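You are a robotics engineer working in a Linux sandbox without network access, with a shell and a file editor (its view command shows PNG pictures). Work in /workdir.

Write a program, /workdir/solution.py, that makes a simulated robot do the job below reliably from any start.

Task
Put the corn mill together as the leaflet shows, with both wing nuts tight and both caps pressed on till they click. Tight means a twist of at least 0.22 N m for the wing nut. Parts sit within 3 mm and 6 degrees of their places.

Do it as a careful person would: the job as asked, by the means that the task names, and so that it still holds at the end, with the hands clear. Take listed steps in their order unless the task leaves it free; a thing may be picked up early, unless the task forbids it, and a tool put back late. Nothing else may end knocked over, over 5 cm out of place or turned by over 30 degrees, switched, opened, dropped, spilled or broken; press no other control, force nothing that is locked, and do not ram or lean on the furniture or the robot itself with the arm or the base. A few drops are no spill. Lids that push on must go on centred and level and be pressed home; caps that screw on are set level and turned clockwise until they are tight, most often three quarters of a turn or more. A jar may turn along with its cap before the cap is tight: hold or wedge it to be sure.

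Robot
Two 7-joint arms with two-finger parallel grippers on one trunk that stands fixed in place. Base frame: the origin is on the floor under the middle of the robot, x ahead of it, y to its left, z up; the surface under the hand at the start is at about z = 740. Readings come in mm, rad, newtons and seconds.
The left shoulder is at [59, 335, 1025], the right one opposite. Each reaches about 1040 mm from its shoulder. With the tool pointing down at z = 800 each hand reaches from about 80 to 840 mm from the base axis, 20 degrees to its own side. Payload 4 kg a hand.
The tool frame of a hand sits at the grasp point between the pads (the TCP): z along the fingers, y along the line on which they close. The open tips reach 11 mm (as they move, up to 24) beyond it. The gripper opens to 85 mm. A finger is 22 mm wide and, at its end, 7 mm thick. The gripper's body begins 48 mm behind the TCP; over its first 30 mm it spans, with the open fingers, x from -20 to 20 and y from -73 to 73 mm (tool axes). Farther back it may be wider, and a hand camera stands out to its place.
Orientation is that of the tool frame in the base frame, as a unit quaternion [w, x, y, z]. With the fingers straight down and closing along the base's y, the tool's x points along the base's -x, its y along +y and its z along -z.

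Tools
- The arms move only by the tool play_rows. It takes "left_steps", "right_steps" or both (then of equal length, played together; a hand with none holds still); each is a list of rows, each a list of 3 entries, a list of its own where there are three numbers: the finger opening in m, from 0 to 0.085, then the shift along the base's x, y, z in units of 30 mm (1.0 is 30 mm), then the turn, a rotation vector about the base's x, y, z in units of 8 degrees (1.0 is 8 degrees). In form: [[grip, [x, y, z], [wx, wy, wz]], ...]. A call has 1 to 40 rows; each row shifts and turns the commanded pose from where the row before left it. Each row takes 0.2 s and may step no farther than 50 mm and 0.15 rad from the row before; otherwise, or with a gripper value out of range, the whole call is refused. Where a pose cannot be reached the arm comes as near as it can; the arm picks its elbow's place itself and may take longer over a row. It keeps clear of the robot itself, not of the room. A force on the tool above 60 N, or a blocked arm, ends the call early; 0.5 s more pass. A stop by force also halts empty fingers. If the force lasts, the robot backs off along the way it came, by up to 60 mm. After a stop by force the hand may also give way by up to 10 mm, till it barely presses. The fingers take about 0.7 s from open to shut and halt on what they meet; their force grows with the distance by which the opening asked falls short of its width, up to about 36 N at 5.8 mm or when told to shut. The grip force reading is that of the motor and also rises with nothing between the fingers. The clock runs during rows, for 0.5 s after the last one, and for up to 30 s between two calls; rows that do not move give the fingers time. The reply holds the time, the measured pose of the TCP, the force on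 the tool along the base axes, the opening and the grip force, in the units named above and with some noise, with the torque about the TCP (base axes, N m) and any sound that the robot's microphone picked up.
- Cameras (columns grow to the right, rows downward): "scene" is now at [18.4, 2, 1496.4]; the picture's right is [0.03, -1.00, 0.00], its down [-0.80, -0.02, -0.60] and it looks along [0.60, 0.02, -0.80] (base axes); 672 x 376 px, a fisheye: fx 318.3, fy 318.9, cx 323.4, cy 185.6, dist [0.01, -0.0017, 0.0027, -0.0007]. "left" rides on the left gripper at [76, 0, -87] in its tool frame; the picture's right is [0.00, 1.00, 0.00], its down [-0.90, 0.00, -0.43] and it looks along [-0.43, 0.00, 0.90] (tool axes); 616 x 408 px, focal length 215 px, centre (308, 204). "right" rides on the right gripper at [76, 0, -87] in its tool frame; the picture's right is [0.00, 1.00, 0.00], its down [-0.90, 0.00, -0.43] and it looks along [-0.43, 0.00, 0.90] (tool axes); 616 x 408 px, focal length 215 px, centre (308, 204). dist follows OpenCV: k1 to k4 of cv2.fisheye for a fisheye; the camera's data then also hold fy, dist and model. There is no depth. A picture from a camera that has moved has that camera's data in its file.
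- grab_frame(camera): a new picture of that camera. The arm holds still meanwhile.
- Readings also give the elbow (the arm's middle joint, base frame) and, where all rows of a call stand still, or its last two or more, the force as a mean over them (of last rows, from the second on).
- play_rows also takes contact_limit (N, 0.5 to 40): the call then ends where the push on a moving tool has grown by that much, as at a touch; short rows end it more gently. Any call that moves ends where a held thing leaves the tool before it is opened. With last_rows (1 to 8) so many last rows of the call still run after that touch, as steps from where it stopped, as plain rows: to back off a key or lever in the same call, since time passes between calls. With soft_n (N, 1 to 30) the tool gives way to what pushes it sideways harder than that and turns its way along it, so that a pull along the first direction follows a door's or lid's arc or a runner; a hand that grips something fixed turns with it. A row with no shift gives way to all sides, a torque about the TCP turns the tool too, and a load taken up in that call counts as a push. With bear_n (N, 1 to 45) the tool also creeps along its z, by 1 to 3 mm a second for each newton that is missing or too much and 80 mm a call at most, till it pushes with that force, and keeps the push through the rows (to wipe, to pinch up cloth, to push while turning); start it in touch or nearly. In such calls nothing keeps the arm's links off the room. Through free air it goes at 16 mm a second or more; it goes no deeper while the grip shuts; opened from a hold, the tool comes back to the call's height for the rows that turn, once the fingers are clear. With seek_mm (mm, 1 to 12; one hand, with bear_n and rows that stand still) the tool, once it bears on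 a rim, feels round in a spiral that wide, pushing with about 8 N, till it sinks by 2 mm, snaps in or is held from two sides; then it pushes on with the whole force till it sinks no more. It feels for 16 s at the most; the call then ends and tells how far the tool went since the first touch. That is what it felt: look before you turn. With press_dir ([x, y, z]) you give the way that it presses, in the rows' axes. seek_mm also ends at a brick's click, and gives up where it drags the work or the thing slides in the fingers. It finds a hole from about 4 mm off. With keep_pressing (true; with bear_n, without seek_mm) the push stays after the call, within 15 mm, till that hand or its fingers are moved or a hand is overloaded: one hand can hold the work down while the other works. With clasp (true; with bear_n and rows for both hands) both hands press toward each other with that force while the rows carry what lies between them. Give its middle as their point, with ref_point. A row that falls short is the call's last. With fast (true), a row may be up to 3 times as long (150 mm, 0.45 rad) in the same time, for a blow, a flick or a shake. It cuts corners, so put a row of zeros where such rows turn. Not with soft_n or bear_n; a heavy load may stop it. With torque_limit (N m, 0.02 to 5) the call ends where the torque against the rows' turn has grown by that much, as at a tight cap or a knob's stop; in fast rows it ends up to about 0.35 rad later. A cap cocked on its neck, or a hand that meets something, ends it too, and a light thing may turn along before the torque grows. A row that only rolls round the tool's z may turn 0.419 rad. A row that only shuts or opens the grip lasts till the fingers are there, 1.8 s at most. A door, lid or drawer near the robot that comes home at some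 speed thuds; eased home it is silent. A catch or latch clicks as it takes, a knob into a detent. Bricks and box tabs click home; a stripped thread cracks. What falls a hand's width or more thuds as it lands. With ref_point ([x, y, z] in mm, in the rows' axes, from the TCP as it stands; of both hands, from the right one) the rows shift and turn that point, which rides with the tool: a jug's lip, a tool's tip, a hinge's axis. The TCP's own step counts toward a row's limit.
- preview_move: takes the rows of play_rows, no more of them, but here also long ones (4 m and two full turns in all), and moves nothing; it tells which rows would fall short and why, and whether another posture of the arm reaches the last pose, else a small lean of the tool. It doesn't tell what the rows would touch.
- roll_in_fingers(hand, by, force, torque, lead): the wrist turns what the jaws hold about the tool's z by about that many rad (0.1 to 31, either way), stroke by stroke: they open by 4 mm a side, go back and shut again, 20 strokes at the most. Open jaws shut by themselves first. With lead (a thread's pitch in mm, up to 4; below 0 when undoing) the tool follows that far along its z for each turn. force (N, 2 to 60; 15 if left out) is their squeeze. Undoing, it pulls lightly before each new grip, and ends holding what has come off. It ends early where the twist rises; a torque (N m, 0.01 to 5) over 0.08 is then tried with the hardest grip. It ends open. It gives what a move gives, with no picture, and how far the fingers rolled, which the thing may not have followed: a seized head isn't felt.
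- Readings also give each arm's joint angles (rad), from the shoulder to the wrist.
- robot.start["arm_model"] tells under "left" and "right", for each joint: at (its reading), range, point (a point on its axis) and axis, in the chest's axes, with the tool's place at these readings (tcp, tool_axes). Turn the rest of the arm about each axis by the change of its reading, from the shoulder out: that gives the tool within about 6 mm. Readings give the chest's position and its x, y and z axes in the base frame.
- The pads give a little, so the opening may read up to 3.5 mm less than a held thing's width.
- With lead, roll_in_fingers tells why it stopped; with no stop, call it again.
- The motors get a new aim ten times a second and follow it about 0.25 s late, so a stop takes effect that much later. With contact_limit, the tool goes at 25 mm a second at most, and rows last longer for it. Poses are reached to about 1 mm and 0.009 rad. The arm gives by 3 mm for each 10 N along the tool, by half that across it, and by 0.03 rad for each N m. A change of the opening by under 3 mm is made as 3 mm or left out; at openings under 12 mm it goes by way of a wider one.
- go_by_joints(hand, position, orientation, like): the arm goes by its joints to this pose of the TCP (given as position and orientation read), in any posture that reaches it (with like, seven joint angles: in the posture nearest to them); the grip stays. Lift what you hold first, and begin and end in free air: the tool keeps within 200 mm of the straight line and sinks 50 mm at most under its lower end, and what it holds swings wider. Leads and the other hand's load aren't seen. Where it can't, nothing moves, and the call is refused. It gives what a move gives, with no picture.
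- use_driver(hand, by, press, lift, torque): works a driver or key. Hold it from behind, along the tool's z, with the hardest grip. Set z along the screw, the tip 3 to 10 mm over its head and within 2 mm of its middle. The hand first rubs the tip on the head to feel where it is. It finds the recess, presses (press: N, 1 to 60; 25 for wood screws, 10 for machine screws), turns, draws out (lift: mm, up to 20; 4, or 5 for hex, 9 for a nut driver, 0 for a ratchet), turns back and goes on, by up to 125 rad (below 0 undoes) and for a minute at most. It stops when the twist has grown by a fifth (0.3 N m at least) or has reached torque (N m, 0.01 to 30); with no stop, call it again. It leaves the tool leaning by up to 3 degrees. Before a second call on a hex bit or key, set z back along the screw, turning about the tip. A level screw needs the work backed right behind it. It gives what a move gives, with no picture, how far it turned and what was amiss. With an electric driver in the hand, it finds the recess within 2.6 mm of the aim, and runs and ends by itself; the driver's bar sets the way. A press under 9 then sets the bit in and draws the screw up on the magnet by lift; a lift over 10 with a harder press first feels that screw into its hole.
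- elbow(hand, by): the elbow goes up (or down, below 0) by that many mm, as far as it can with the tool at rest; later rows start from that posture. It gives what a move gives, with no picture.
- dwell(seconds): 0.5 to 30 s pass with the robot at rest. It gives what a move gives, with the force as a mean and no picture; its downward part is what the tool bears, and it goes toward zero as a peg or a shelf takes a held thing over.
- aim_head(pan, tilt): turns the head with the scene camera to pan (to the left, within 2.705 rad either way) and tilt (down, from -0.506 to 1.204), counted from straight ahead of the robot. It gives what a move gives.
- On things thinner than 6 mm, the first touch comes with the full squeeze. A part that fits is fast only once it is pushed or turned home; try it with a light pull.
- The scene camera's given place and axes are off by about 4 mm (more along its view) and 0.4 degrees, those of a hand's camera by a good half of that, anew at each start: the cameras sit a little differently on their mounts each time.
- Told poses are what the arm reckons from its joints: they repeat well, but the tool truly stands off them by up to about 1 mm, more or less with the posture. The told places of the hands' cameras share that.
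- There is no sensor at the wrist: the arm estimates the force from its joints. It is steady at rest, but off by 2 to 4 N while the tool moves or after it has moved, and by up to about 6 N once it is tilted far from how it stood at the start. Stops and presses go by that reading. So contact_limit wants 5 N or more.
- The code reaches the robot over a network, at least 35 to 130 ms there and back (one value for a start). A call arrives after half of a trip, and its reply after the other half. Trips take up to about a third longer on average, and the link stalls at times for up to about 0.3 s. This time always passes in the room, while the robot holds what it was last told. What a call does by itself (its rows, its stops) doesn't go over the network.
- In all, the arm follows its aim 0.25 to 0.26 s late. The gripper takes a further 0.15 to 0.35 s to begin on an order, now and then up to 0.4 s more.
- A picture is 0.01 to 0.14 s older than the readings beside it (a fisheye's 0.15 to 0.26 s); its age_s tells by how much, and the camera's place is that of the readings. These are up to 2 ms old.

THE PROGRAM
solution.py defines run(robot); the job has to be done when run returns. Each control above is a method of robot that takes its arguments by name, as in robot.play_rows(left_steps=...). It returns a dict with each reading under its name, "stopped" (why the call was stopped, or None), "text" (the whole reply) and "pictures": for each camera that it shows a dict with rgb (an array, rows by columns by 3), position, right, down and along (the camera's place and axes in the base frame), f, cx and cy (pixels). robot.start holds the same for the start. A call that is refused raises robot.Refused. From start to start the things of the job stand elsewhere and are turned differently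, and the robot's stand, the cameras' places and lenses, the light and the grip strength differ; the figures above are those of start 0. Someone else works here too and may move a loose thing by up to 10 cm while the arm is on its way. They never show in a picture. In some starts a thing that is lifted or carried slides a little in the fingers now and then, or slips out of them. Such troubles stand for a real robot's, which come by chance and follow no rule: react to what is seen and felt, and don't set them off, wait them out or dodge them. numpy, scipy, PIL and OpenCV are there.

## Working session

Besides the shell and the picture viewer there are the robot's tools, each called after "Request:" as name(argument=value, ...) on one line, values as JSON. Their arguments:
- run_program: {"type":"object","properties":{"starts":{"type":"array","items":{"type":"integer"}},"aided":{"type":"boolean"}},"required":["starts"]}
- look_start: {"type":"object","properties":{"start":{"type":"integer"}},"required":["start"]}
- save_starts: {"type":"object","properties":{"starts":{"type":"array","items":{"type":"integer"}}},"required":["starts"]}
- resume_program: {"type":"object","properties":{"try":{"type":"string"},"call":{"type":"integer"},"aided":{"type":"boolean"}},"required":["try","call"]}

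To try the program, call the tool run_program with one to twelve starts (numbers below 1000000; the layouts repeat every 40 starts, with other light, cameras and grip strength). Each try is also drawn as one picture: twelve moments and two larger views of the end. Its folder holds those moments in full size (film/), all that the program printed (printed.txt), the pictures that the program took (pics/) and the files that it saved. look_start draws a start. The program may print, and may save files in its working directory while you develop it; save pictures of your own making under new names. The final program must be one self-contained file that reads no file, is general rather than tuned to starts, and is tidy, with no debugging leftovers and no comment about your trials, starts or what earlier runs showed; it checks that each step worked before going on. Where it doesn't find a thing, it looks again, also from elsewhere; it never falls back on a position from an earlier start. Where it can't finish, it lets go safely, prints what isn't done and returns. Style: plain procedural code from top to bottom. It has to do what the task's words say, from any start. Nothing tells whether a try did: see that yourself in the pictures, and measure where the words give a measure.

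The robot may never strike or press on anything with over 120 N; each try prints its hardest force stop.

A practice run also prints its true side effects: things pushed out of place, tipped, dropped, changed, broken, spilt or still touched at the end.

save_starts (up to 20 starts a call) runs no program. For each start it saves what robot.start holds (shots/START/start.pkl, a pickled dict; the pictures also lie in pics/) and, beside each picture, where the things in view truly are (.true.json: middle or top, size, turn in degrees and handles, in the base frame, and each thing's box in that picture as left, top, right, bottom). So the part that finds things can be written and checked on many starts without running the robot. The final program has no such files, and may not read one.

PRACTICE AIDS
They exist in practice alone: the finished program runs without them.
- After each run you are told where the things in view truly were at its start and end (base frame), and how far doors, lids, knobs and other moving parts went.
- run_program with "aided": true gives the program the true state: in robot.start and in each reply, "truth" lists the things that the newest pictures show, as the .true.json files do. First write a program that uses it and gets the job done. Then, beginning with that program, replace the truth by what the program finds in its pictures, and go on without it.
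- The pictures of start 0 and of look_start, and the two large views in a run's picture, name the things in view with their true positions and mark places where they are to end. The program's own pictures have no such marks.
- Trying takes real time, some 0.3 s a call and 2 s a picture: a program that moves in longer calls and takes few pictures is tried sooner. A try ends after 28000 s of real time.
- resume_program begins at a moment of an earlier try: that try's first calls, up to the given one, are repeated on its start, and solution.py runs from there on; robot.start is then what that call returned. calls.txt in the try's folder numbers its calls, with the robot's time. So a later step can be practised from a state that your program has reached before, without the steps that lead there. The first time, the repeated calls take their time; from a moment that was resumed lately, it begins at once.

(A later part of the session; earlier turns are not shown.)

```bash
cd /workdir/dev; cat src/20_fit.py src/30_find.py
```

```text
# ---------------------------------------------------------------- fitting models to pictures

def packed(image):
    """An image of values under 8 in 16 bits, as sample takes it."""
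    return np.int16(image * 4096)


def make_view(picture, tool=None, gap=85.0, mount=np.eye(4)):
    """A picture with its camera's pose; mount corrects the pose that is told."""
    camera = pose(*picture['position'])
    axes = np.c_[picture['right'], picture['down'], picture['along']]
    camera[:3, :3] = Rotation.from_matrix(axes).as_matrix()
    rgb = packed(cv2.GaussianBlur(np.float32(picture['rgb']) / 255, (0, 0), 0.7))
    return {'rgb': rgb, 'camera': camera @ mount, 'tool': tool, 'gap': gap, 'load': [], 'fields': {},
            'focal': np.array([picture['f'], picture.get('fy', picture['f'])]),
            'centre': np.array([picture['cx'], picture['cy']]) - 0.5,
            'fisheye': picture['dist'] if picture.get('model') == 'fisheye' else None}


def project(view, points):
    axes, eye = view['camera'][:3, :3].T, view['camera'][:3, 3:]
    x, y, z = axes @ points.reshape(-1, 3).T - axes @ eye
    if view['fisheye'] is None:
        scale = 1 / np.maximum(z, 1.0)
    else:
        radius = np.hypot(x, y) + 1e-9
        angle = np.arctan2(radius, z)
        scale = angle * np.polyval([*view['fisheye'][::-1], 1], angle ** 2) / radius
    pixels = [centre + focal * side * scale for centre, focal, side in zip(view['centre'], view['focal'], (x, y))]
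    return np.stack(pixels, -1).reshape(points.shape[:-1] + (2,))


def in_frame(view, pixels):
    high, wide, _ = view['rgb'].shape
    return (abs(pixels[..., 0] - wide / 2) < wide / 2 - 6) & (abs(pixels[..., 1] - high / 2) < high / 2 - 6)


def sample(image, pixels):
    flat = np.float32(pixels).reshape(-1, 2)
    padded = np.resize(flat, (len(flat) // 1024 + 1, 1024, 2))
    values = cv2.remap(image, padded, None, cv2.INTER_LINEAR, borderMode=cv2.BORDER_REPLICATE)
    values = np.float32(values.reshape(-1, *image.shape[2:])[:len(flat)]) / 4096
    return values.reshape(pixels.shape[:-1] + image.shape[2:])


def in_sight(view, points, things):
    """Which points are in the picture and hidden neither by the hand and its load nor by things."""
    seen = in_frame(view, project(view, points))
    to_eye = view['camera'][:3, 3] - points
    steps = np.r_[0.8, 1.6, np.arange(2.5, 60, 2.5), np.arange(60, 220, 5)]
    steps = np.minimum(steps, length(to_eye)[:, None] - 10)
    rays = points[:, None] + unit(to_eye)[:, None] * steps[..., None]
    for kind, frame in [*things, *view['load']]:
        into = inverse(frame)
        ends, ways = apply(into, points)[:, :2], unit((to_eye @ into[:3, :3].T)[:, :2])
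        nearest = ends + ways * np.maximum(-(ends * ways).sum(1), 0)[:, None]
        near = seen & (length(nearest) < RADII[kind] + 1)
        if near.any():
            seen[near] = (part_distance(kind, apply(into, rays[near])) > -0.08).all(1)
    if view['tool'] is not None:
        steps = np.minimum(np.arange(30, 150, 3), length(to_eye)[:, None] - 1)
        rays = view['camera'][:3, 3] - unit(to_eye)[:, None] * steps[..., None]
        local = apply(inverse(view['tool']), rays[seen])
        seen[seen] = (hand_distance(local, view['gap']) > 0.9).all(1)
    return seen


def visible_edges(view, kind, frame, others=()):
    """Points and directions, in the part's frame, of the edges that the view shows."""
    eye = apply(inverse(frame), view['camera'][:3, 3])
    edges = np.vstack([EDGES[kind], upright_edges(kind, eye)])
    return edges[in_sight(view, apply(frame, edges[:, :3]), [(kind, frame), *others])]


def edge_pixels(view, edges, frame):
    """Where edges fall in the picture, and the directions across them."""
    pixels = project(view, apply(frame, edges[:, :3]))
    along = project(view, apply(frame, edges[:, :3] + 0.2 * edges[:, 3:])) - pixels
    return pixels, unit(along) @ [[0, -1], [1, 0]]


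def contrast_image(rgb):
    """Brightness and two colour differences, on a scale that shade changes little."""
    mix = np.float32([[0.33, 0.34, 0.33], [0.8, -0.8, 0], [0.3, 0.3, -0.6]])
    return cv2.transform(cv2.log(rgb + np.float32(0.1)), mix)


def edge_directions(image):
    """For each pixel, how clearly an edge runs there and its doubled angle."""
    gx = cv2.Scharr(image, -1, 1, 0, scale=1 / 32)
    gy = cv2.Scharr(image, -1, 0, 1, scale=1 / 32)
    xx, yy, xy = (np.einsum('ijc,ijc->ij', a, b) for a, b in ((gx, gx), (gy, gy), (gx, gy)))
    return np.dstack([xx - yy, 2 * xy]) / (xx + yy + 0.04 ** 2)[..., None]


def edge_field(view, blur):
    if blur not in view['fields']:
        field = edge_directions(contrast_image(np.float32(view['rgb']) / 4096))
        view['fields'][blur] = packed(cv2.GaussianBlur(field, (0, 0), blur))
    return view['fields'][blur]


def edge_scores(view, edges, frame, shifts, blur):
    """For each shift of the part, or of its points one by one, the summed agreement of its edges with the picture."""
    across = edge_pixels(view, edges, frame)[1]
    doubled = np.c_[across[:, 0] ** 2 - across[:, 1] ** 2, 2 * across[:, 0] * across[:, 1]]
    pixels = project(view, apply(frame, edges[:, :3]) + shifts.reshape(len(shifts), -1, 3))
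    return np.einsum('spc,pc->s', sample(edge_field(view, blur), pixels), doubled)


def match(views, kind, frame, others=()):
    """From 0 to 1: how well the pictures show the part at this pose."""
    total, count = 0.0, 0
    for view in views:
        edges = visible_edges(view, kind, frame, others)
        total += edge_scores(view, edges, frame, np.zeros((1, 3)), 0.5)[0]
        count += len(edges)
    return total / max(count, 12)


def edge_offsets(view, pixels, across, reach):
    """How many pixels off the picture's edge lies at each point, and its weight."""
    steps = np.arange(-reach - 1, reach + 1.01, 0.25)
    lines = pixels[:, None] + steps[:, None] * across[:, None]
    along = across[:, None] @ [[0, -1], [1, 0]]
    colours = sum(sample(view['rgb'], lines + k * along) for k in (-1, 0, 1)) / 3
    change = (colours[:, 4:] - colours[:, :-4]) / (colours.mean((1, 2))[:, None, None] + 0.1)
    slope = length(change + 1.5 * (change - change.mean(2, keepdims=True))) / 1.7
    steps, middle = steps[3:-3], slope[:, 1:-1]
    peaks = (middle >= slope[:, :-2]) & (middle > slope[:, 2:])
    best = (peaks * np.sqrt(middle) * np.exp(-(steps / reach) ** 2)).argmax(1)
    rows = np.arange(len(pixels))
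    strength = middle[rows, best] * peaks[rows, best]
    crest = np.maximum(middle - 0.75 * strength[:, None], 0) * (abs(steps - steps[best, None]) < 1.1)
    offsets = (crest * steps).sum(1) / (crest.sum(1) + 1e-9)
    return offsets, strength ** 2 / (strength ** 2 + 0.08 ** 2)


def edge_equations(view, edges, frame, pivot, reach):
    """Weighted linear equations for the shift and the turn about pivot that fit a view."""
    pixels, across = edge_pixels(view, edges, frame)
    offsets, weights = edge_offsets(view, pixels, across, reach)
    points = apply(frame, edges[:, :3])
    by_shift = np.stack([((project(view, points + 0.1 * axis) - pixels) * across).sum(1) / 0.1
                         for axis in np.eye(3)], 1)
    by_turn = np.radians(np.cross(points - pivot, by_shift))
    weights = np.sqrt(weights / (1 + (offsets / (0.3 * reach)) ** 2))
    return np.c_[by_shift, by_turn] * weights[:, None], offsets * weights


def group_edges(view, group, frame, others):
    """Like visible_edges, for parts (kind, pose in frame) that move as one."""
    placed = [(kind, frame @ local) for kind, local in group]
    found = []
    for i, (_, local) in enumerate(group):
        edges = visible_edges(view, *placed[i], [*others, *placed[:i], *placed[i + 1:]])
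        found.append(np.c_[apply(local, edges[:, :3]), edges[:, 3:] @ local[:3, :3].T])
    return np.vstack(found)


def refine(views, kind, frame, slack, others=(), axes=None, reaches=(4, 3, 2, 2, 1.5, 1.5), riders=()):
    """Fits the pose; slack tells how freely it shifts along and turns about the axes."""
    axes = pose(*frame[:3, 3]) if axes is None else axes
    basis = np.kron(np.eye(2), axes[:3, :3]) * slack
    group = [(name, inverse(frame) @ place) for name, place in [(kind, frame), *riders]]
    moved = np.zeros(6)
    for step, reach in enumerate(reaches):
        if step % 3 == 0:
            edges = [group_edges(view, group, frame, others) for view in views]
        equations = [edge_equations(view, shown, frame, axes[:3, 3], reach)
                     for view, shown in zip(views, edges)]
        a = np.vstack([rows for rows, _ in equations]) @ basis
        b = np.concatenate([values for _, values in equations])
        change = np.linalg.solve(a.T @ a + np.eye(6), a.T @ b - moved)
        moved += change
        change = basis @ change
        frame = shifted(turned(frame, change[3:], axes[:3, 3]), change[:3])
    return frame


def search(views, kind, frame, span, step, turns=(0,), others=(), lifts=(0,), blur=1.2):
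    """The best pose on a level grid of shifts round frame, with turns about the vertical and lifts."""
    line = np.arange(-span, span + 0.01, step)
    shifts = np.array(list(itertools.product(line, line, lifts)))
    best = (-np.inf, frame)
    for turn in turns:
        trial = turned(frame, turn * UP, middle_of(kind, frame))
        edges = [visible_edges(view, kind, trial, others) for view in views]
        edges = [shown[::len(shown) // 150 + 1] for shown in edges]
        scores = sum(edge_scores(view, shown, trial, shifts, blur) for view, shown in zip(views, edges))
        scores = scores / max(sum(map(len, edges)), 12)
        if scores.max() > best[0]:
            best = (scores.max(), shifted(trial, shifts[scores.argmax()]))
    return best[1]


def fit_mount(views, kind, frame):
    """The correction of a camera's told pose that makes its views of a standing part agree, and the part's pose."""
    edges = [visible_edges(view, kind, frame) for view in views]
    stiffness = np.diag(1 / np.repeat([2.0, 0.2, 20.0], 3) ** 2)
    mount, moved = np.eye(4), np.zeros(9)
    for reach in (7, 6, 5, 4, 3, 3, 2, 2, 1.5, 1.5):
        normal, right = stiffness, -stiffness @ moved
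        for view, shown in zip(views, edges):
            camera = view['camera'] @ mount
            rows, values = edge_equations(dict(view, camera=camera), shown, frame, frame[:3, 3], reach)
            about_eye = rows[:, 3:] + np.radians(np.cross(frame[:3, 3] - camera[:3, 3], rows[:, :3]))
            a = np.c_[-rows[:, :3] @ camera[:3, :3], -about_eye @ camera[:3, :3], rows[:, [0, 1, 5]]]
            normal, right = normal + a.T @ a, right + a.T @ values
        change = np.linalg.solve(normal, right)
        moved += change
        mount = mount @ shifted(turned(np.eye(4), change[3:6], np.zeros(3)), change[:3])
        frame = shifted(frame, (*change[6:8], 0)) @ pose(yaw=change[8])
    return mount, frame


# ---------------------------------------------------------------- finding the parts

# raised: height of its foot over the mat; period: the turn after which it looks the same
# (0 if round); usual: the match of a true fit; circles: telling ones, as (radius, height).
Look = collections.namedtuple('Look', 'count colour raised period usual circles')
LOOKS = {
    'base': Look(1, 'red', 0, 180, 0.65, [(23, 22), (40, 15)]),
    'bridge': Look(1, 'red', 7, 180, 0.75, [(7.3, 10), (16, 10)]),
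    'crank': Look(1, 'red', 0, 360, 0.65, [(11, 22)]),
    'pan': Look(1, None, 0, 0, 0.65, [(75, 36), (24.6, 2)]),
    'hopper': Look(1, None, 0, 0, 0.65, [(51, 60), (29, 5)]),
    'runner stone': Look(1, None, 0, 180, 0.65, [(50, 23.5), (21.2, 38)]),
    'bed stone': Look(1, None, 0, 0, 0.7, [(50, 23.5), (7.3, 38)]),
    'tube': Look(2, 'black', 0, 0, 0.7, [(9, 122), (9, 60)]),
    'worm': Look(1, 'green', 0, 0, 0.7, [(10, 28)]),
    'blue cap': Look(1, 'blue', 0, 0, 0.73, [(7.1, 8)]),
    'black cap': Look(1, 'black', 0, 0, 0.78, [(10, 8)]),
    'grip': Look(1, 'brown', 0, 0, 0.72, [(12, 44)]),
    'bush': Look(2, 'brown', 0, 0, 0.66, [(11, 20)]),
    'wing nut': Look(2, 'brown', 0, 180, 0.48, [(8.2, 11)]),
    'spindle': Look(1, None, 0, 90, 0.4, []),
    'washer': Look(2, None, 7, 0, 0.58, [(8, 1.6), (4.3, 1.6)]),
}

# The rolls at which a part comes to rest when it has fallen over.
ROLLS = {'wing nut': (90, 128), 'bush': (72, 90, 180), 'worm': (90,), 'grip': (90, 180),
         'black cap': (90, 180), 'blue cap': (90, 180), 'tube': (90,), 'spindle': (90,)}

# The mat's rails, pegs, socket and rest as (x, y, long, wide, high) in its own frame,
# and which of them are made for which parts: the first places to look at.
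FIXTURES = [(-50, -170, 8, 44, 7), (90, -170, 8, 44, 7), (200, -170, 8, 30, 7), (250, -170, 8, 30, 7),
            (-85, -110, 7, 7, 9), (-35, -110, 7, 7, 9), (20, -110, 7, 7, 10), (170, 50, 20, 20, 17),
            (230, 50, 7, 7, 11), (285, 50, 7, 7, 11), (335, 50, 7, 7, 10), (235, -30, 5, 5, 9),
            (320, -30, 8, 30, 15)]
HOLDERS = {'bridge': [(20, -170)], 'washer': [(200, -170), (250, -170)],
           'tube': [(230, 50), (285, 50)], 'spindle': [(170, 50)],
           'bush': [(-85, -110), (-35, -110)], 'worm': [(20, -110)], 'grip': [(335, 50)]}
MAT_CLOUD = np.vstack([contour(SHAPES['mat'][0], 0, 3, 300)[0],
                       *(contour(block(long, wide, 0, high, x, y), high, 2)[0] for x, y, long, wide, high in FIXTURES)])
CELL = 2.0
FAIR, SURE = 0.55, 0.85
METALS = ('bush', 'wing nut')
SLENDER = ('spindle', 'tube')
CAPS = ('black cap', 'blue cap')
SMALL = ('bush', 'worm', 'wing nut', 'grip', *CAPS)


def colour_map(view, colour):
    """From 0 to 1, how much each pixel has the colour; the bright pixels count as white."""
    if colour not in view['fields']:
        rgb = np.float32(view['rgb']) / 16
        pixels = rgb[::4, ::4].reshape(-1, 3)
        pixels = pixels[pixels.max(1) < 250]
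        white = np.median(pixels[pixels.sum(1) >= np.percentile(pixels.sum(1), 75)], 0)
        r, g, b = cv2.split(np.log((rgb + 8) / (white + 8)))
        margin = {'red': lambda: np.minimum(r - 2 * g + b, r - g) - 0.2,
                  'brown': lambda: np.minimum(np.minimum(g - b - 0.2, r - g + 0.05), 2 * g - b - r + 0.25),
                  'green': lambda: np.minimum(g - r - 0.15, g - b),
                  'blue': lambda: np.minimum(b - g - 0.22, g - r),
                  'black': lambda: (cv2.morphologyEx(r, cv2.MORPH_BLACKHAT, np.ones((71, 71))) - 0.6) / 3
                  }[colour]()
        view['fields'][colour] = packed(np.clip(margin / 0.15, 0, 1))
    return view['fields'][colour]


def colour_share(view, kind, frame, others=()):
    """How much of the part's place in the picture has its colour."""
    points = apply(frame, HULLS[kind][::len(HULLS[kind]) // 60 + 1] * 0.8)
    points = points[in_sight(view, points, others)]
    return sample(colour_map(view, LOOKS[kind].colour), project(view, points)).sum() / max(len(points), 5)


def likeness(views, kind, frame, others=()):
    """About 1 where the pictures show the part at this pose; glare may hide a metal's colour."""
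    score = match(views, kind, frame, others) / LOOKS[kind].usual
    if LOOKS[kind].colour:
        least = 0.7 if kind in METALS else 0.2
        score *= min(1.0, least + 2 * max(colour_share(view, kind, frame, others) for view in views))
    return score


def outlook(view, points):
    """How well a view is placed to show points: near, from above and past the hand."""
    pixels, to_eye = project(view, points), view['camera'][:3, 3] - points
    free = in_frame(view, pixels) & ((pixels[..., 1] < 245) | (view['tool'] is None))
    return free * (view['focal'][0] * to_eye[..., 2] / length(to_eye) ** 2) ** 2


def best_views(views, kind, place, roll=0):
    ends = np.array([place, place + (10 if roll else HEIGHTS[kind]) * UP])
    return sorted(views, key=lambda view: -outlook(view, ends).min())[:3 if LOOKS[kind].circles else 5]


def slender_places(views, kind, region, roll):
    """The places in region (x0, y0, x1, y1), best first, with a thin part's flanks."""
    fits = []
    for place in itertools.product(*(np.arange(region[i] + 25, region[i + 2], 60) for i in (0, 1)), [MAT]):
        near = best_views(views, kind, np.array(place), roll)
        frame = resting(kind, place, MAT, roll)
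        frame = search(near, kind, frame, 30, 3, range(0, 180, 4)) if roll else search(near, kind, frame, 30, 2)
        fits.append((likeness(near, kind, frame), np.r_[middle_of(kind, frame)[:2], MAT]))
    return [place for _, place in sorted(fits, key=lambda fit: -fit[0])]


def circle_score(view, kind, radius, plane):
    """For a grid of middles, how well a view shows a level circle with the part's colour."""
    pixels = project(view, plane)
    reach = int(radius / CELL) + 3
    v, u = np.mgrid[-reach:reach + 1, -reach:reach + 1]
    ring = np.exp(-(np.hypot(u, v) - radius / CELL) ** 2 / 1.2)
    kernel = ring / ring.sum() * np.exp(2j * np.arctan2(v, u))
    field = edge_directions(contrast_image(sample(view['rgb'], pixels)))
    score = cv2.filter2D(field[..., 0], -1, kernel.real) + cv2.filter2D(field[..., 1], -1, kernel.imag)
    if not LOOKS[kind].colour:
        return score
    side = round(0.85 * radius / CELL) * 2 + 1
    share = cv2.blur(sample(colour_map(view, LOOKS[kind].colour), pixels), (side, side))
    return (score + 0.3) * (share + (0.4 if kind in METALS else 0.1))


def circle_scores(views, kind, feet):
    """For a grid of places, how well the pictures show the part's circles and colour there."""
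    total, weights = np.zeros(feet.shape[:2]), np.full(feet.shape[:2], 0.03)
    for view, (radius, height) in itertools.product(views, LOOKS[kind].circles):
        eye = view['camera'][:3, 3]
        near = abs(feet[0, :, 1] - eye[1]) < eye[2] - MAT
        if near.any():
            plane = feet[:, near] + height * UP
            weight = outlook(view, plane)
            total[:, near] += weight * circle_score(view, kind, radius, plane)
            weights[:, near] += weight
    return total / weights


def colour_scores(views, kind, feet):
    """For a grid of places, how much the pictures show the part's colour just over them."""
    plane = feet + 8 * UP
    weights = [outlook(view, plane) for view in views]
    shares = [sample(colour_map(view, LOOKS[kind].colour), project(view, plane)) for view in views]
    return cv2.GaussianBlur(np.sum(np.multiply(weights, shares), 0) / (sum(weights) + 0.03), (0, 0), 3)


def peak_places(views, kind, region, scores):
    """The places in region (x0, y0, x1, y1), best first, that get the highest scores."""
    x, y = np.mgrid[region[0]:region[2]:CELL, region[1]:region[3]:CELL]
    feet = np.dstack([x, y, np.full_like(x, MAT + LOOKS[kind].raised)])
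    score = np.maximum(scores(views, kind, feet), scores(views, kind, feet + (TABLE - MAT) * UP))
    peaks = (score == cv2.dilate(score, np.ones((11, 11)))) & (score > 0.04)
    return feet[peaks][np.argsort(-score[peaks])]


def depth_within(place, kind, frame):
    """How far a place lies within a thing's footprint."""
    footprint = cv2.convexHull(np.float32(apply(frame, HULLS[kind])[:, :2]))
    return cv2.pointPolygonTest(footprint, (float(place[0]), float(place[1])), True)


def is_taken(place, known):
    return any(depth_within(place, *thing) > -4 for thing in known)


def refine_resting(views, kind, frame, others, free=5.0, height=0.0):
    """Like refine, for a part that may shift by free and turn on what it rests on."""
    lying = is_lying(frame)
    turn = 2 * free if lying or LOOKS[kind].period else 0
    slack = [free, free, max(height, 0.5 * lying), 3 * lying, 0, turn]
    return refine(views, kind, frame, slack, others, pose(*middle_of(kind, frame), heading_of(frame)), (3, 2, 1.5))


def colour_search(views, kind, place, span):
    """The pose near place at which a long part covers most of its colour."""
    line = np.arange(-span, span + 0.01, 4)
    shifts = place + np.array([(x, y, 0) for x in line for y in line])
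    hull = HULLS[kind][HULLS[kind][:, 2] < 35][::3] * [0.94, 0.8, 1]
    best = (-1.0, None)
    for yaw in range(0, LOOKS[kind].period, 4):
        points = apply(pose(yaw=yaw), hull) + shifts[:, None]
        shares = sum(sample(colour_map(view, LOOKS[kind].colour), project(view, points)).mean(1) for view in views)
        if shares.max() > best[0]:
            best = (shares.max(), pose(*shifts[shares.argmax()], yaw))
    return best[1]


def hole_evidence(views, kind, frame):
    """Over 0 if views of the foot of a cap at this pose show its dark hole, under 0 if they show none."""
    rings = [apply(frame, contour(rod(radius, 0, 1), 0, 2)[0]) for radius in (1.3, 0.65 * RADII[kind])]
    evidence = 0.0
    for view in views:
        facing = unit(frame[:3, 3] - view['camera'][:3, 3]) @ frame[:3, 2]
        if facing > 0.5 and in_sight(view, rings[1], []).all():
            inner, outer = (np.log(sample(view['rgb'], project(view, ring)).mean(1) + 0.05) for ring in rings)
            evidence += np.clip(np.percentile(outer, 20) - inner.min() - 0.15, -0.15, 0.2)
    return evidence


def fit_near(views, kind, frame, turns, known):
    """The likeness and pose of a part that rests within a few mm of frame."""
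    frame = refine_resting(views, kind, search(views, kind, frame, 8, 2, turns, known), known)
    if kind in CAPS:
        frame = max(frame, frame @ pose(z=HEIGHTS[kind], pitch=180), key=lambda end: hole_evidence(views, kind, end))
    return likeness(views, kind, frame, known), frame


def best_fit(fits):
    return max(fits, key=lambda fit: fit[0])


def levels_at(kind, place, mat):
    """The heights at which a part may rest: on the mat or its rails, or on the table beside it."""
    depth = np.inf if mat is None else depth_within(place, 'mat', mat)
    return {level for level, possible in ((MAT, depth > -15), (MAT + LOOKS[kind].raised, depth > 0),
                                          (TABLE, depth < 10)) if possible}


def fit_askew(views, kind, fit, known):
    """The better of a fit and the same part raised or tipped, as it is when it rests on something."""
    if is_lying(fit[1]):
        return fit
    slack = [4, 4, 4, 6, 6, 6 * bool(LOOKS[kind].period)]
    frame = refine(views, kind, fit[1], slack, known, pose(*middle_of(kind, fit[1])), (5, 4, 3, 3, 2, 2, 1.5))
    lift = abs(apply(frame, HULLS[kind]) - apply(fit[1], HULLS[kind]))[:, 2].max()
    score = likeness(views, kind, frame, known)
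    note('      askew', kind, fit[0], score, lift, frame)  # DBG
    return (score, frame) if lift > 2.5 and score > fit[0] + 0.15 and lowest(kind, frame) > TABLE - 2 else fit


def fit_resting(views, kind, place, known, mat, rolls=(0,)):
    """Like fit_near, for a part turned any way, on the mat or beside it."""
    fits = []
    for level, roll in itertools.product(levels_at(kind, place, mat), rolls):
        frame = resting(kind, place, level, roll)
        turns = range(0, 360 if roll % 180 else LOOKS[kind].period or 1, 4 if roll and kind in SLENDER else 15)
        if RADII[kind] > 90:
            frame, turns = colour_search(views[:2], kind, frame[:3, 3], 52), (-4, -2, 0, 2, 4)
            frame = search(views, kind, frame, 30, 3, turns, known)
        fits.append(fit_near(views, kind, frame, turns, known))
    return best_fit(fits)


def identify(views, kind, place, known, mat, rolls):
    """Like fit_resting, with a likeness of 0 where another kind of part fits better."""
    views = best_views(views, kind, place, rolls[0])
    score, frame = fit_resting(views, kind, place, known, mat, rolls)
    rivals = [other for other in LOOKS if other != kind and LOOKS[other].colour == LOOKS[kind].colour == 'brown']
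    if score > FAIR and any(fit_resting(views, other, place, known, mat)[0] > score for other in rivals):
        return 0.0, frame
    return score, frame


def likely_places(views, kind, region, mat, roll):
    """Places in region (x0, y0, x1, y1) to try, best first, each with a credit for how usual it is."""
    if mat is not None and not roll:
        for holder in HOLDERS.get(kind, []):
            x, y, z = apply(mat, [*holder, 0])
            if region[0] < x < region[2] and region[1] < y < region[3]:
                yield np.array([x, y, z]), 0.2
    if kind in SLENDER and (roll or not LOOKS[kind].circles):
        places = slender_places(views, kind, region, roll)
    else:
        places = peak_places(views, kind, region, colour_scores if roll else circle_scores)
    for place in places:
        if mat is None or apply(inverse(mat), place)[1] > HULLS['mat'][:, 1].min() - 40:
            yield place, -0.1 if roll else 0.0


def distinct_fits(kind, fits, count):
    """The best count of the fits that are not in each other's way."""
    chosen = []
    for score, frame in sorted(fits, key=lambda fit: -fit[0]):
        if not is_taken(middle_of(kind, frame), [(kind, other) for _, other in chosen]):
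            chosen.append((score, frame))
    return chosen[:count]


def find_parts(views, kind, count, region, known, mat=None, fallen=()):
    """The fits of up to count parts of a kind, standing or at the fallen rolls, apart from known things."""
    fits = []
    for rolls in filter(None, [(0,), fallen]):
        places = (likely for likely in likely_places(views, kind, region, mat, rolls[0])
                  if not is_taken(likely[0], known))
        for place, credit in itertools.islice(places, count + (3 if rolls[0] else 7)):
            score, frame = identify(views, kind, place, known, mat, rolls)
            note('   try', kind, place[:2], round(score, 2), frame)  # DBG
            if score > FAIR and not is_taken(middle_of(kind, frame), known):
                fits = distinct_fits(kind, [*fits, (score + credit, frame)], count)
            if len(fits) == count and fits[-1][0] > SURE:
                return fits
    return fits
```

```bash
cd /workdir/dev; cat src/40_arm.py src/50_survey.py
```

```text
# ---------------------------------------------------------------- moving the arms

class Trouble(Exception):
    """A step did not work."""


SIDES = {'left': 1, 'right': -1}
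FINGERS_DOWN = np.diag([-1.0, 1.0, -1.0, 1.0])
CAMERA_AT = np.array([76.0, 0.0, -87.0])
CAMERA_LEAN = 25.5
# The table stands against a wall: hands and wrists stay within this distance of the mat's middle.
ROOM = 590.0


def tool_pose(point, yaw, lean=0.0):
    """Fingers down, closing on a level line; a lean above 0 lowers the camera's side."""
    return pose(*point, yaw, -lean) @ FINGERS_DOWN


def lean_of(tool):
    return np.degrees(np.arctan2(-tool[2, 0], -tool[2, 2]))


def ask(job, control, **arguments):
    """Uses a control of the robot, and keeps its readings and the sounds heard meanwhile."""
    reply = getattr(job['robot'], control)(**arguments)
    job['reply'] = {**job['reply'], **reply}
    job['sounds'] += re.findall(r'\w+', ' '.join(re.findall('heard: (.*)', reply['text'])))
    trace(job, control, arguments)  # DBG
    return reply


def tool_now(job, hand):
    tool = pose(*job['reply'][hand + '_position'])
    tool[:3, :3] = Rotation.from_quat(np.roll(job['reply'][hand + '_orientation'], -1)).as_matrix()
    return tool


def gap_now(job, hand):
    return job['reply'][hand + '_finger_gap']


def read_arm(start, hand):
    model = start['arm_model'][hand]
    points = np.array(model['point'])
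    return {'shoulder': points[1] @ np.array(start['chest axes']) + start['chest position'],
            'upper': length(points[3] - points[1]), 'fore': length(points[5] - points[3]),
            'hand': length(model['tcp'] - points[5]), 'neighbour': None, 'mat': None, 'rest': None,
            'roll sign': -np.sign(np.array(model['tool_axes'])[2] @ model['axis'][6])}


def to_wrist(arm, tool):
    return tool[:3, 3] - arm['hand'] * tool[:3, 2] - arm['shoulder']


def to_elbow(arm, wrist):
    """The way from the shoulder to the elbow when that is as high as it can be."""
    along = (arm['upper'] ** 2 - arm['fore'] ** 2 + wrist @ wrist) / (2 * length(wrist))
    upward = unit(np.cross(wrist, np.cross(UP, wrist)))
    return along * unit(wrist) + np.sqrt(max(arm['upper'] ** 2 - along ** 2, 1)) * upward


def posture(arm, tool):
    """The arm's spare reach, and its wrist's twist, bend and roll with the elbow up."""
    wrist = to_wrist(arm, tool)
    spare = arm['upper'] + arm['fore'] - length(wrist)
    forearm = unit(wrist - to_elbow(arm, wrist))
    hinge = unit(np.cross(forearm, tool[:3, 2]))
    twist = np.arccos(hinge @ unit(np.cross(UP, wrist)))
    bend = np.arccos(forearm @ tool[:3, 2])
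    roll = np.arctan2(-hinge @ tool[:3, 0], hinge @ tool[:3, 1])
    return spare, np.degrees(twist), np.degrees(bend), wrap(np.degrees(roll) - 180)


def strain(arm, tool):
    """0 for an easy pose, more toward the arm's limits, the resting arm and the wall, inf beyond them."""
    wrist = to_wrist(arm, tool)
    if not 265 < length(wrist) < arm['upper'] + arm['fore'] - 9:
        return np.inf
    spare, twist, bend, roll = posture(arm, tool)
    apart = length((arm['neighbour'] - arm['shoulder'] - wrist)[:, :2]).min()
    out = abs((np.array([arm['shoulder'] + wrist, tool[:3, 3]]) - arm['mat'][:3, 3]) @ arm['mat'][:3, 0]).max()
    if twist > 95 or not 20 < bend < 111 or abs(roll) > 170 or apart < 195 or out > ROOM:
        return np.inf
    nearness = [(50 - spare) / 25, (spare - 420) / 40, (40 - bend) / 15, (bend - 100) / 10, (twist - 78) / 6,
                (abs(roll) - 150) / 20, (280 - apart) / 50, (out - ROOM + 40) / 25]
    return float((np.maximum(nearness, 0) ** 2).sum())


def is_too_far(arm, tool):
    return length(to_wrist(arm, tool)) > arm['upper'] + arm['fore'] - 8 or posture(arm, tool)[2] > 112


def within_reach(arm, tool):
    """The pose, drawn level toward the shoulder if the arm is too short or the wrist too bent for it."""
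    if not is_too_far(arm, tool):
        return tool
    inward, drawn = -unit(to_wrist(arm, tool) * [1, 1, 0]), 256
    for less in (128, 64, 32, 16, 8, 4, 2):
        if not is_too_far(arm, shifted(tool, (drawn - less) * inward)):
            drawn -= less
    return shifted(tool, drawn * inward)


def known_things(job, *but):
    """The kinds and poses of the things that have been found, without those in the hands."""
    return [(thing['kind'], thing['pose']) for thing in job['things']
            if thing['pose'] is not None and not any(thing is other for other in (*but, *job['loads'].values()))]


def obstacles(job, *but):
    return np.vstack([np.zeros((0, 3)), *(apply(frame, HULLS[kind]) for kind, frame in known_things(job, *but))])


def clearance(cloud, tool, gap, load=None):
    """The room between the hand, with the part that it holds, and a cloud of points."""
    local = apply(inverse(tool), cloud)
    near = (abs(local[:, 0] - 25) < 110) & (abs(local[:, 1]) < 110) & (local[:, 2] < 60)
    room = hand_distance(local[near], gap).min(initial=35)
    if load:
        local = apply(inverse(load['held']), local)
        local = local[(length(local[:, :2]) < RADII[load['kind']] + 35) & (local[:, 2] > -35)]
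        for solid in SOLIDS[load['kind']]:
            room = shape_distance(solid, local).min(initial=room)
    return room


def rows_along(path, gap):
    """Rows that take the tool through the poses of path."""
    rows = []
    for a, b in zip(path, path[1:]):
        shift, turn = b[:3, 3] - a[:3, 3], turn_between(a, b)
        count = int(max(length(shift) / 48, length(turn) / 8.4)) + 1
        rows += [[gap / 1000, (shift / count / 30).tolist(), (turn / count / 8).tolist()]] * count
    return rows


def still_rows(gap, count):
    return [[gap / 1000, [0, 0, 0], [0, 0, 0]]] * count


def between(a, b, share):
    return shifted(turned(a, turn_between(a, b) * share, a[:3, 3]), (b - a)[:3, 3] * share)


def lose_load(job, hand):
    """Takes note that the held part has fallen, somewhere under the hand."""
    thing, job['loads'][hand] = job['loads'][hand], None
    thing['pose'], thing['last place'] = None, thing['pose'][:3, 3]
    rise(job, hand, 50)
    raise Trouble(f"the {thing['kind']} slipped out of the fingers")


def play(job, hand, rows, **options):
    """Plays rows of any number; tells why they stopped, or None.

    The arm comes to rest a little off its aim, differently each time, so moves
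    begin from the aim, which the readings correct only in part.
    """
    for first in range(0, len(rows), 40):
        if ask(job, 'play_rows', **{hand + '_steps': rows[first:first + 40]}, **options)['stopped']:
            break
    aim, tool = job['aims'][hand], tool_now(job, hand)
    for _, shift, turn in rows:
        aim = shifted(turned(aim, 8 * np.array(turn), aim[:3, 3]), 30 * np.array(shift))
    off = length((tool - aim)[:3, 3]) > 2.5 or length(turn_between(aim, tool)) > 1
    job['aims'][hand] = between(aim, tool, 1 if off or 'bear_n' in options or job['reply']['stopped'] else 0.3)
    job['grip'][hand] = rows[-1][0] * 1000
    load = job['loads'][hand]
    if load:
        load['pose'] = tool @ load['held']
        if 'left the tool' in str(job['reply']['stopped']):
            lose_load(job, hand)
    return job['reply']['stopped']


def glide(job, hand, goal, count, **options):
    """A straight move in count rows."""
    path = [between(job['aims'][hand], goal, share) for share in np.linspace(0, 1, count + 1)]
    return play(job, hand, rows_along(path, job['grip'][hand]), **options)


def move(job, hand, goal, pace=20.0, **options):
    """A straight move of pace mm a row."""
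    return glide(job, hand, goal, int(length((goal - job['aims'][hand])[:3, 3]) / pace) + 1, **options)


def descend(job, hand, goal):
    """A straight move that is slow at its end and stops at a touch."""
    start = job['aims'][hand]
    far = length((goal - start)[:3, 3])
    left = [rest for rest in (*range(400, 4, -4), 4, 2.5, 1.2) if rest < far]
    path = [start, *(between(goal, start, rest / far) for rest in left), goal]
    return play(job, hand, rows_along(path, job['grip'][hand]), contact_limit=9)


def rise(job, hand, by, pace=12.0):
    move(job, hand, within_reach(job['arms'][hand], shifted(job['aims'][hand], by * UP)), pace)


def set_grip(job, hand, gap):
    play(job, hand, still_rows(gap, 1))


def bear(job, hand, force, rows=None, **options):
    """Presses straight down with that force."""
    rows = rows or still_rows(job['grip'][hand], 3)
    return play(job, hand, rows, bear_n=force, press_dir=[0, 0, -1], **options)


def arch(arm, start, goal, turn, height):
    """Three lists of poses: up from start to the height, over with the turn, and down to goal."""
    a, b = start[:3, 3], goal[:3, 3]
    corners = np.array([[*a, 0], [*a[:2], max(a[2], height), 0], [*b[:2], max(b[2], height), 1], [*b, 1]])
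    lean, upright = lean_of(goal) - lean_of(start), min(abs(turn) / 90, 1)
    legs = []
    for first, last in zip(corners, corners[1:]):
        angle = np.hypot(turn, lean) * (last[3] - first[3])
        count = int(np.ceil(max(length(last[:3] - first[:3]) / 34, angle / 6.3) - 0.02))
        legs.append([])
        for share in np.linspace(0, 1, count + 1)[1:]:
            *point, done = first + (last - first) * (share - 0.05 * np.sin(2 * np.pi * share))
            leaning = (lean_of(start) + lean * done) * (1 - upright * np.sin(np.pi * done))
            legs[-1].append(within_reach(arm, tool_pose(point, yaw_of(start) + turn * done, leaning)))
    return legs


def free_path(job, hand, goal, gap):
    """The lowest path to goal that keeps well clear of all things; failing that the clearest, or None."""
    arm, load, start = job['arms'][hand], job['loads'][hand], job['aims'][hand]
    roll = arm['roll sign'] * np.degrees(job['reply'][hand + '_joint angles'][6])
    bearings = [np.degrees(np.arctan2(*to_wrist(arm, tool)[1::-1])) for tool in (start, goal)]
    rough = posture(arm, goal)[3] - roll + bearings[1] - bearings[0]
    turn = rough + wrap(yaw_of(goal) - yaw_of(start) - rough)
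    least = min(start[2, 3], goal[2, 3])
    if length((goal - start)[:2, 3]) > 160:
        hang = max(tool[2, 3] - lowest(load['kind'], tool @ load['held']) for tool in (start, goal)) if load else 25
        least = max(least, MAT + 90 + hang)
    cloud, best = obstacles(job), (-np.inf, None)
    at_ends = [clearance(cloud, tool, gap, load) for tool in (start, goal)]
    for height in np.arange(least, max(least + 1, 1140), 15):
        up, over, down = arch(arm, start, goal, turn, height)
        path = [start, *up, *over, *down, goal]
        over = [path[len(up)], *over]
        over += [between(a, b, 0.5) for a, b in zip(over, over[1:])]
        wanted = ((up, min(at_ends[0], 8) - 3), (over, 18), (down, min(at_ends[1], 8) - 3))
        spare = min(clearance(cloud, tool, gap, load) - room for leg, room in wanted for tool in leg)
        if spare >= 0:
            return path
        if spare > best[0] + 1:
            best = (spare, path)
    note('   tight path', best[0], at_ends, max(tool[2, 3] for tool in best[1]))  # DBG
    return best[1] if best[0] > -14 else None


def raise_elbow(job, hand):
    """The elbow wanders sideways as the hand turns; brings it back up, away from the wall."""
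    arm = job['arms'][hand]
    for _ in range(3):
        way = arm['shoulder'] + to_elbow(arm, to_wrist(arm, tool_now(job, hand))) - job['reply'][hand + '_elbow']
        if length(way) > 70 and way[2] > 3:
            ask(job, 'elbow', hand=hand, by=float(way[2] + 3))


def travel(job, hand, goal, gap=None):
    """Takes the hand to goal over everything that is in the way; tells if it arrived."""
    gap = job['grip'][hand] if gap is None else gap
    for _ in range(3):
        raise_elbow(job, hand)
        path = None if is_too_far(job['arms'][hand], goal) else free_path(job, hand, goal, gap)
        if path is None:
            note('   travel refused', hand, goal)  # DBG
            return False
        rows = rows_along(path, gap)
        stages = 1 + int(sum(8 * length(np.array(turn)) for _, _, turn in rows) / 150)
        for stage in np.array_split(range(len(rows)), stages):
            if play(job, hand, [rows[i] for i in stage]):
                return False
            raise_elbow(job, hand)
        tool = tool_now(job, hand)
        if length((tool - goal)[:3, 3]) < 4 and length(turn_between(tool, goal)) < 2:
            return True
        note('   travel short', hand, (tool - goal)[:3, 3].round(1), turn_between(tool, goal).round(1), job['reply'][hand + '_joint angles'], np.round(posture(job['arms'][hand], tool)), np.round(posture(job['arms'][hand], goal)))  # DBG
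        if length(np.array(job['reply'][hand + '_force'])[:2]) > 12:
            break
    return False


def choose_rests(job):
    """Gives each hand a place to rest, high up beyond its end of the mat, that the other keeps away from."""
    for hand, other in itertools.permutations(SIDES):
        arm, x = job['arms'][hand], -SIDES[hand] * (ROOM - 30)
        shoulder = apply(inverse(job['mat']), arm['shoulder'])
        y = shoulder[1] + np.sqrt(max(350 ** 2 - (x - shoulder[0]) ** 2, 200 ** 2))
        arm['rest'] = tool_pose(apply(job['mat'], [x, y, 350]), 150 * SIDES[hand])
        arm['mat'] = job['mat']
        job['arms'][other]['neighbour'] = np.linspace(arm['shoulder'], arm['rest'][:3, 3], 8)


def park(job, hand):
    return travel(job, hand, job['arms'][hand]['rest'])


def unwind(job, hand):
    """Undoes, at the place of rest, the turn that the shoulder and the upper arm have made against each other."""
    if park(job, hand):
        shoulder, pitch, upper, *others = job['reply'][hand + '_joint angles']
        ask(job, 'go_by_joints', hand=hand, like=[shoulder - upper, pitch * np.cos(upper), 0.0, *others],
            position=job['reply'][hand + '_position'], orientation=job['reply'][hand + '_orientation'])
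        job['aims'][hand] = tool_now(job, hand)


def use_hand(job, hand):
    if job['at work'] != hand:
        park(job, 'left' if hand == 'right' else 'right')
    job['at work'] = hand
    if abs(job['reply'][hand + '_joint angles'][2]) > 1.9 and not job['loads'][hand]:
        unwind(job, hand)


def hands_in_turn(job):
    """Both hands, first the one at work."""
    return sorted(SIDES, key=lambda hand: hand != job['at work'])


def photograph(job, hand):
    picture = ask(job, 'grab_frame', camera=hand)['pictures'][hand]
    view = make_view(picture, tool_now(job, hand), gap_now(job, hand), job['mounts'][hand])
    load = job['loads'][hand]
    if load:
        view['load'] = [(load['kind'], view['tool'] @ load['held'])]
    keep(job, hand, picture, view)  # DBG
    return view


def eye_pose(target, distance, yaw, lean, slant):
    """The tool's pose that sets its camera at a distance from target, slant off the vertical."""
    tool = tool_pose((0, 0, 0), yaw, lean)
    eye = target + distance * pose(yaw=yaw, pitch=-slant)[:3, 2]
    return shifted(tool, eye - apply(tool, CAMERA_AT))


def new_job(robot):
    job = {'robot': robot, 'reply': robot.start, 'things': [], 'base': None, 'mat': None,
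           'done': 0, 'at work': None, 'sounds': [],
           'arms': {hand: read_arm(robot.start, hand) for hand in SIDES},
           'grip': dict.fromkeys(SIDES, 85.0), 'loads': dict.fromkeys(SIDES),
           'mounts': {hand: np.eye(4) for hand in SIDES}}
    job['aims'] = {hand: tool_now(job, hand) for hand in SIDES}
    return job


# ---------------------------------------------------------------- looking round

def things_of(job, kind):
    return [thing for thing in job['things'] if thing['kind'] == kind]


def look_at(job, hand, target, distance, yaws, slants=(10, 20, 30)):
    """A list with a view of target from the first easy pose, empty if there is none."""
    tools = [eye_pose(target, distance, SIDES[hand] * yaw, lean, slant)
             for yaw in yaws for slant in slants for lean in (0, -15, 15, -30, 30)
             if -30 < slant - lean - CAMERA_LEAN < 1]
    cloud = obstacles(job)
    tools = [tool for tool in tools if tool[2, 3] > MAT + 0.62 * distance and clearance(cloud, tool, 85) > 25]
    costs = [strain(job['arms'][hand], tool) + 0.05 * i for i, tool in enumerate(tools)]
    if min(costs, default=np.inf) == np.inf:
        return []
    use_hand(job, hand)
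    travel(job, hand, tools[np.argmin(costs)], None if job['loads'][hand] else 85.0)
    return [photograph(job, hand)]


def look_round(job, target, distance):
    """Views of a point of the mill, slantwise from two sides that are about at a right angle."""
    views, side = [], 45
    for hand, _ in itertools.product(hands_in_turn(job), range(2)):
        if len(views) < 2:
            side = (yaw_of(views[0]['tool']) if views else side) + 90
            yaws = SIDES[hand] * (side + np.array([0, 180, -20, 160, 20, 200]))
            views += look_at(job, hand, target, distance, yaws, (40, 25))
    if not views:
        raise Trouble('no hand gets a view of the mill')
    return views


def facing_robot(frame):
    """Of a pose and its half turn, the one whose x points to the robot's right."""
    return frame @ pose(yaw=180 * (yaw_of(frame) > 0))


def find_base(job, views):
    """The base's rough pose from the views, or from new ones of the head's camera."""
    for pan in (0.15, -0.3, 0.6, None):
        for _, frame in find_parts(views, 'base', 1, (250, -450, 950, 550), []):
            return facing_robot(frame)
        if pan is not None:
            ask(job, 'aim_head', pan=pan, tilt=0.95)
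            views.append(make_view(ask(job, 'grab_frame', camera='scene')['pictures']['scene']))
    raise Trouble('the base of the mill is not in sight')


def look_over(job, hand):
    """Views of a hand's half of the mat; the base, seen from all round, corrects the camera's mount."""
    base = job['base']
    for _ in range(3):
        middle, wide, close = base['pose'][:3, 3], [], []
        for x, y in ((-150, 400), (40, 400), (40, 220), (-150, 220)):
            wide += look_at(job, hand, middle + [x, y * SIDES[hand], 0], 330, range(180, 0, -30))
        for yaw in (270, 180, 90, 0):
            close += look_at(job, hand, middle - [20, 0, 0], 330, yaw + np.array([0, 20, -20, 40]), (15, 5, 25, -5))
        frame = facing_robot(fit_resting(close, 'base', middle, [], None)[1])
        mount, base['pose'] = fit_mount(wide + close, 'base', frame)
        views = [dict(view, camera=view['camera'] @ mount) for view in wide + close]
        matches = [match([view], 'base', base['pose']) for view in views]
        note('mount', hand, mount[:3, 3], turn_between(np.eye(4), mount), base['pose'], np.array(matches))  # DBG
        if min(matches) > 0.3:
            job['mounts'][hand] = mount
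            return views
        park(job, hand)
        base['pose'] = find_base(job, [])
    raise Trouble('the base of the mill cannot be measured')


def around(place, span):
    return (*(place[:2] - span), *(place[:2] + span))


def find_mat(views, base):
    frame = search(views[::2], 'mat', base, 120, 4, np.arange(-30, 30.1, 1.5), blur=2)
    return refine(views, 'mat', frame, [5, 5, 0, 0, 0, 2], reaches=(7, 5, 4, 3, 2, 2))


def survey(job):
    """Finds the base, calibrates the hand cameras on it and finds the loose parts."""
    job['things'] = [{'kind': kind, 'pose': None, 'fitted': kind == 'base',
                      'last place': None, 'confirmed': False, 'misses': []}
                     for kind, look in LOOKS.items() for _ in range(look.count)]
    job['base'] = job['things'][0]
    pictures = job['robot'].start['pictures']
    views = [make_view(pictures['scene']), *(make_view(pictures[hand], tool_now(job, hand)) for hand in SIDES)]
    job['base']['pose'] = find_base(job, views)
    job['mat'] = find_mat(views, job['base']['pose'])
    choose_rests(job)
    views = look_over(job, 'right') + look_over(job, 'left')
    job['mat'] = find_mat(views, job['base']['pose'])
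    outline = apply(job['mat'], HULLS['mat'])[:, :2]
    region = (*(outline.min(0) - 90), *(outline.max(0) + 90))
    for kind in list(LOOKS)[1:]:
        fallen = () if kind in SLENDER else ROLLS.get(kind)
        fits = find_parts(views, kind, LOOKS[kind].count, region, known_things(job), job['mat'], fallen)
        for thing, (_, frame) in zip(things_of(job, kind), fits):
            thing['pose'] = frame
            note('found', kind, _, frame, middle_of(kind, inverse(job['mat']) @ frame))  # DBG
```

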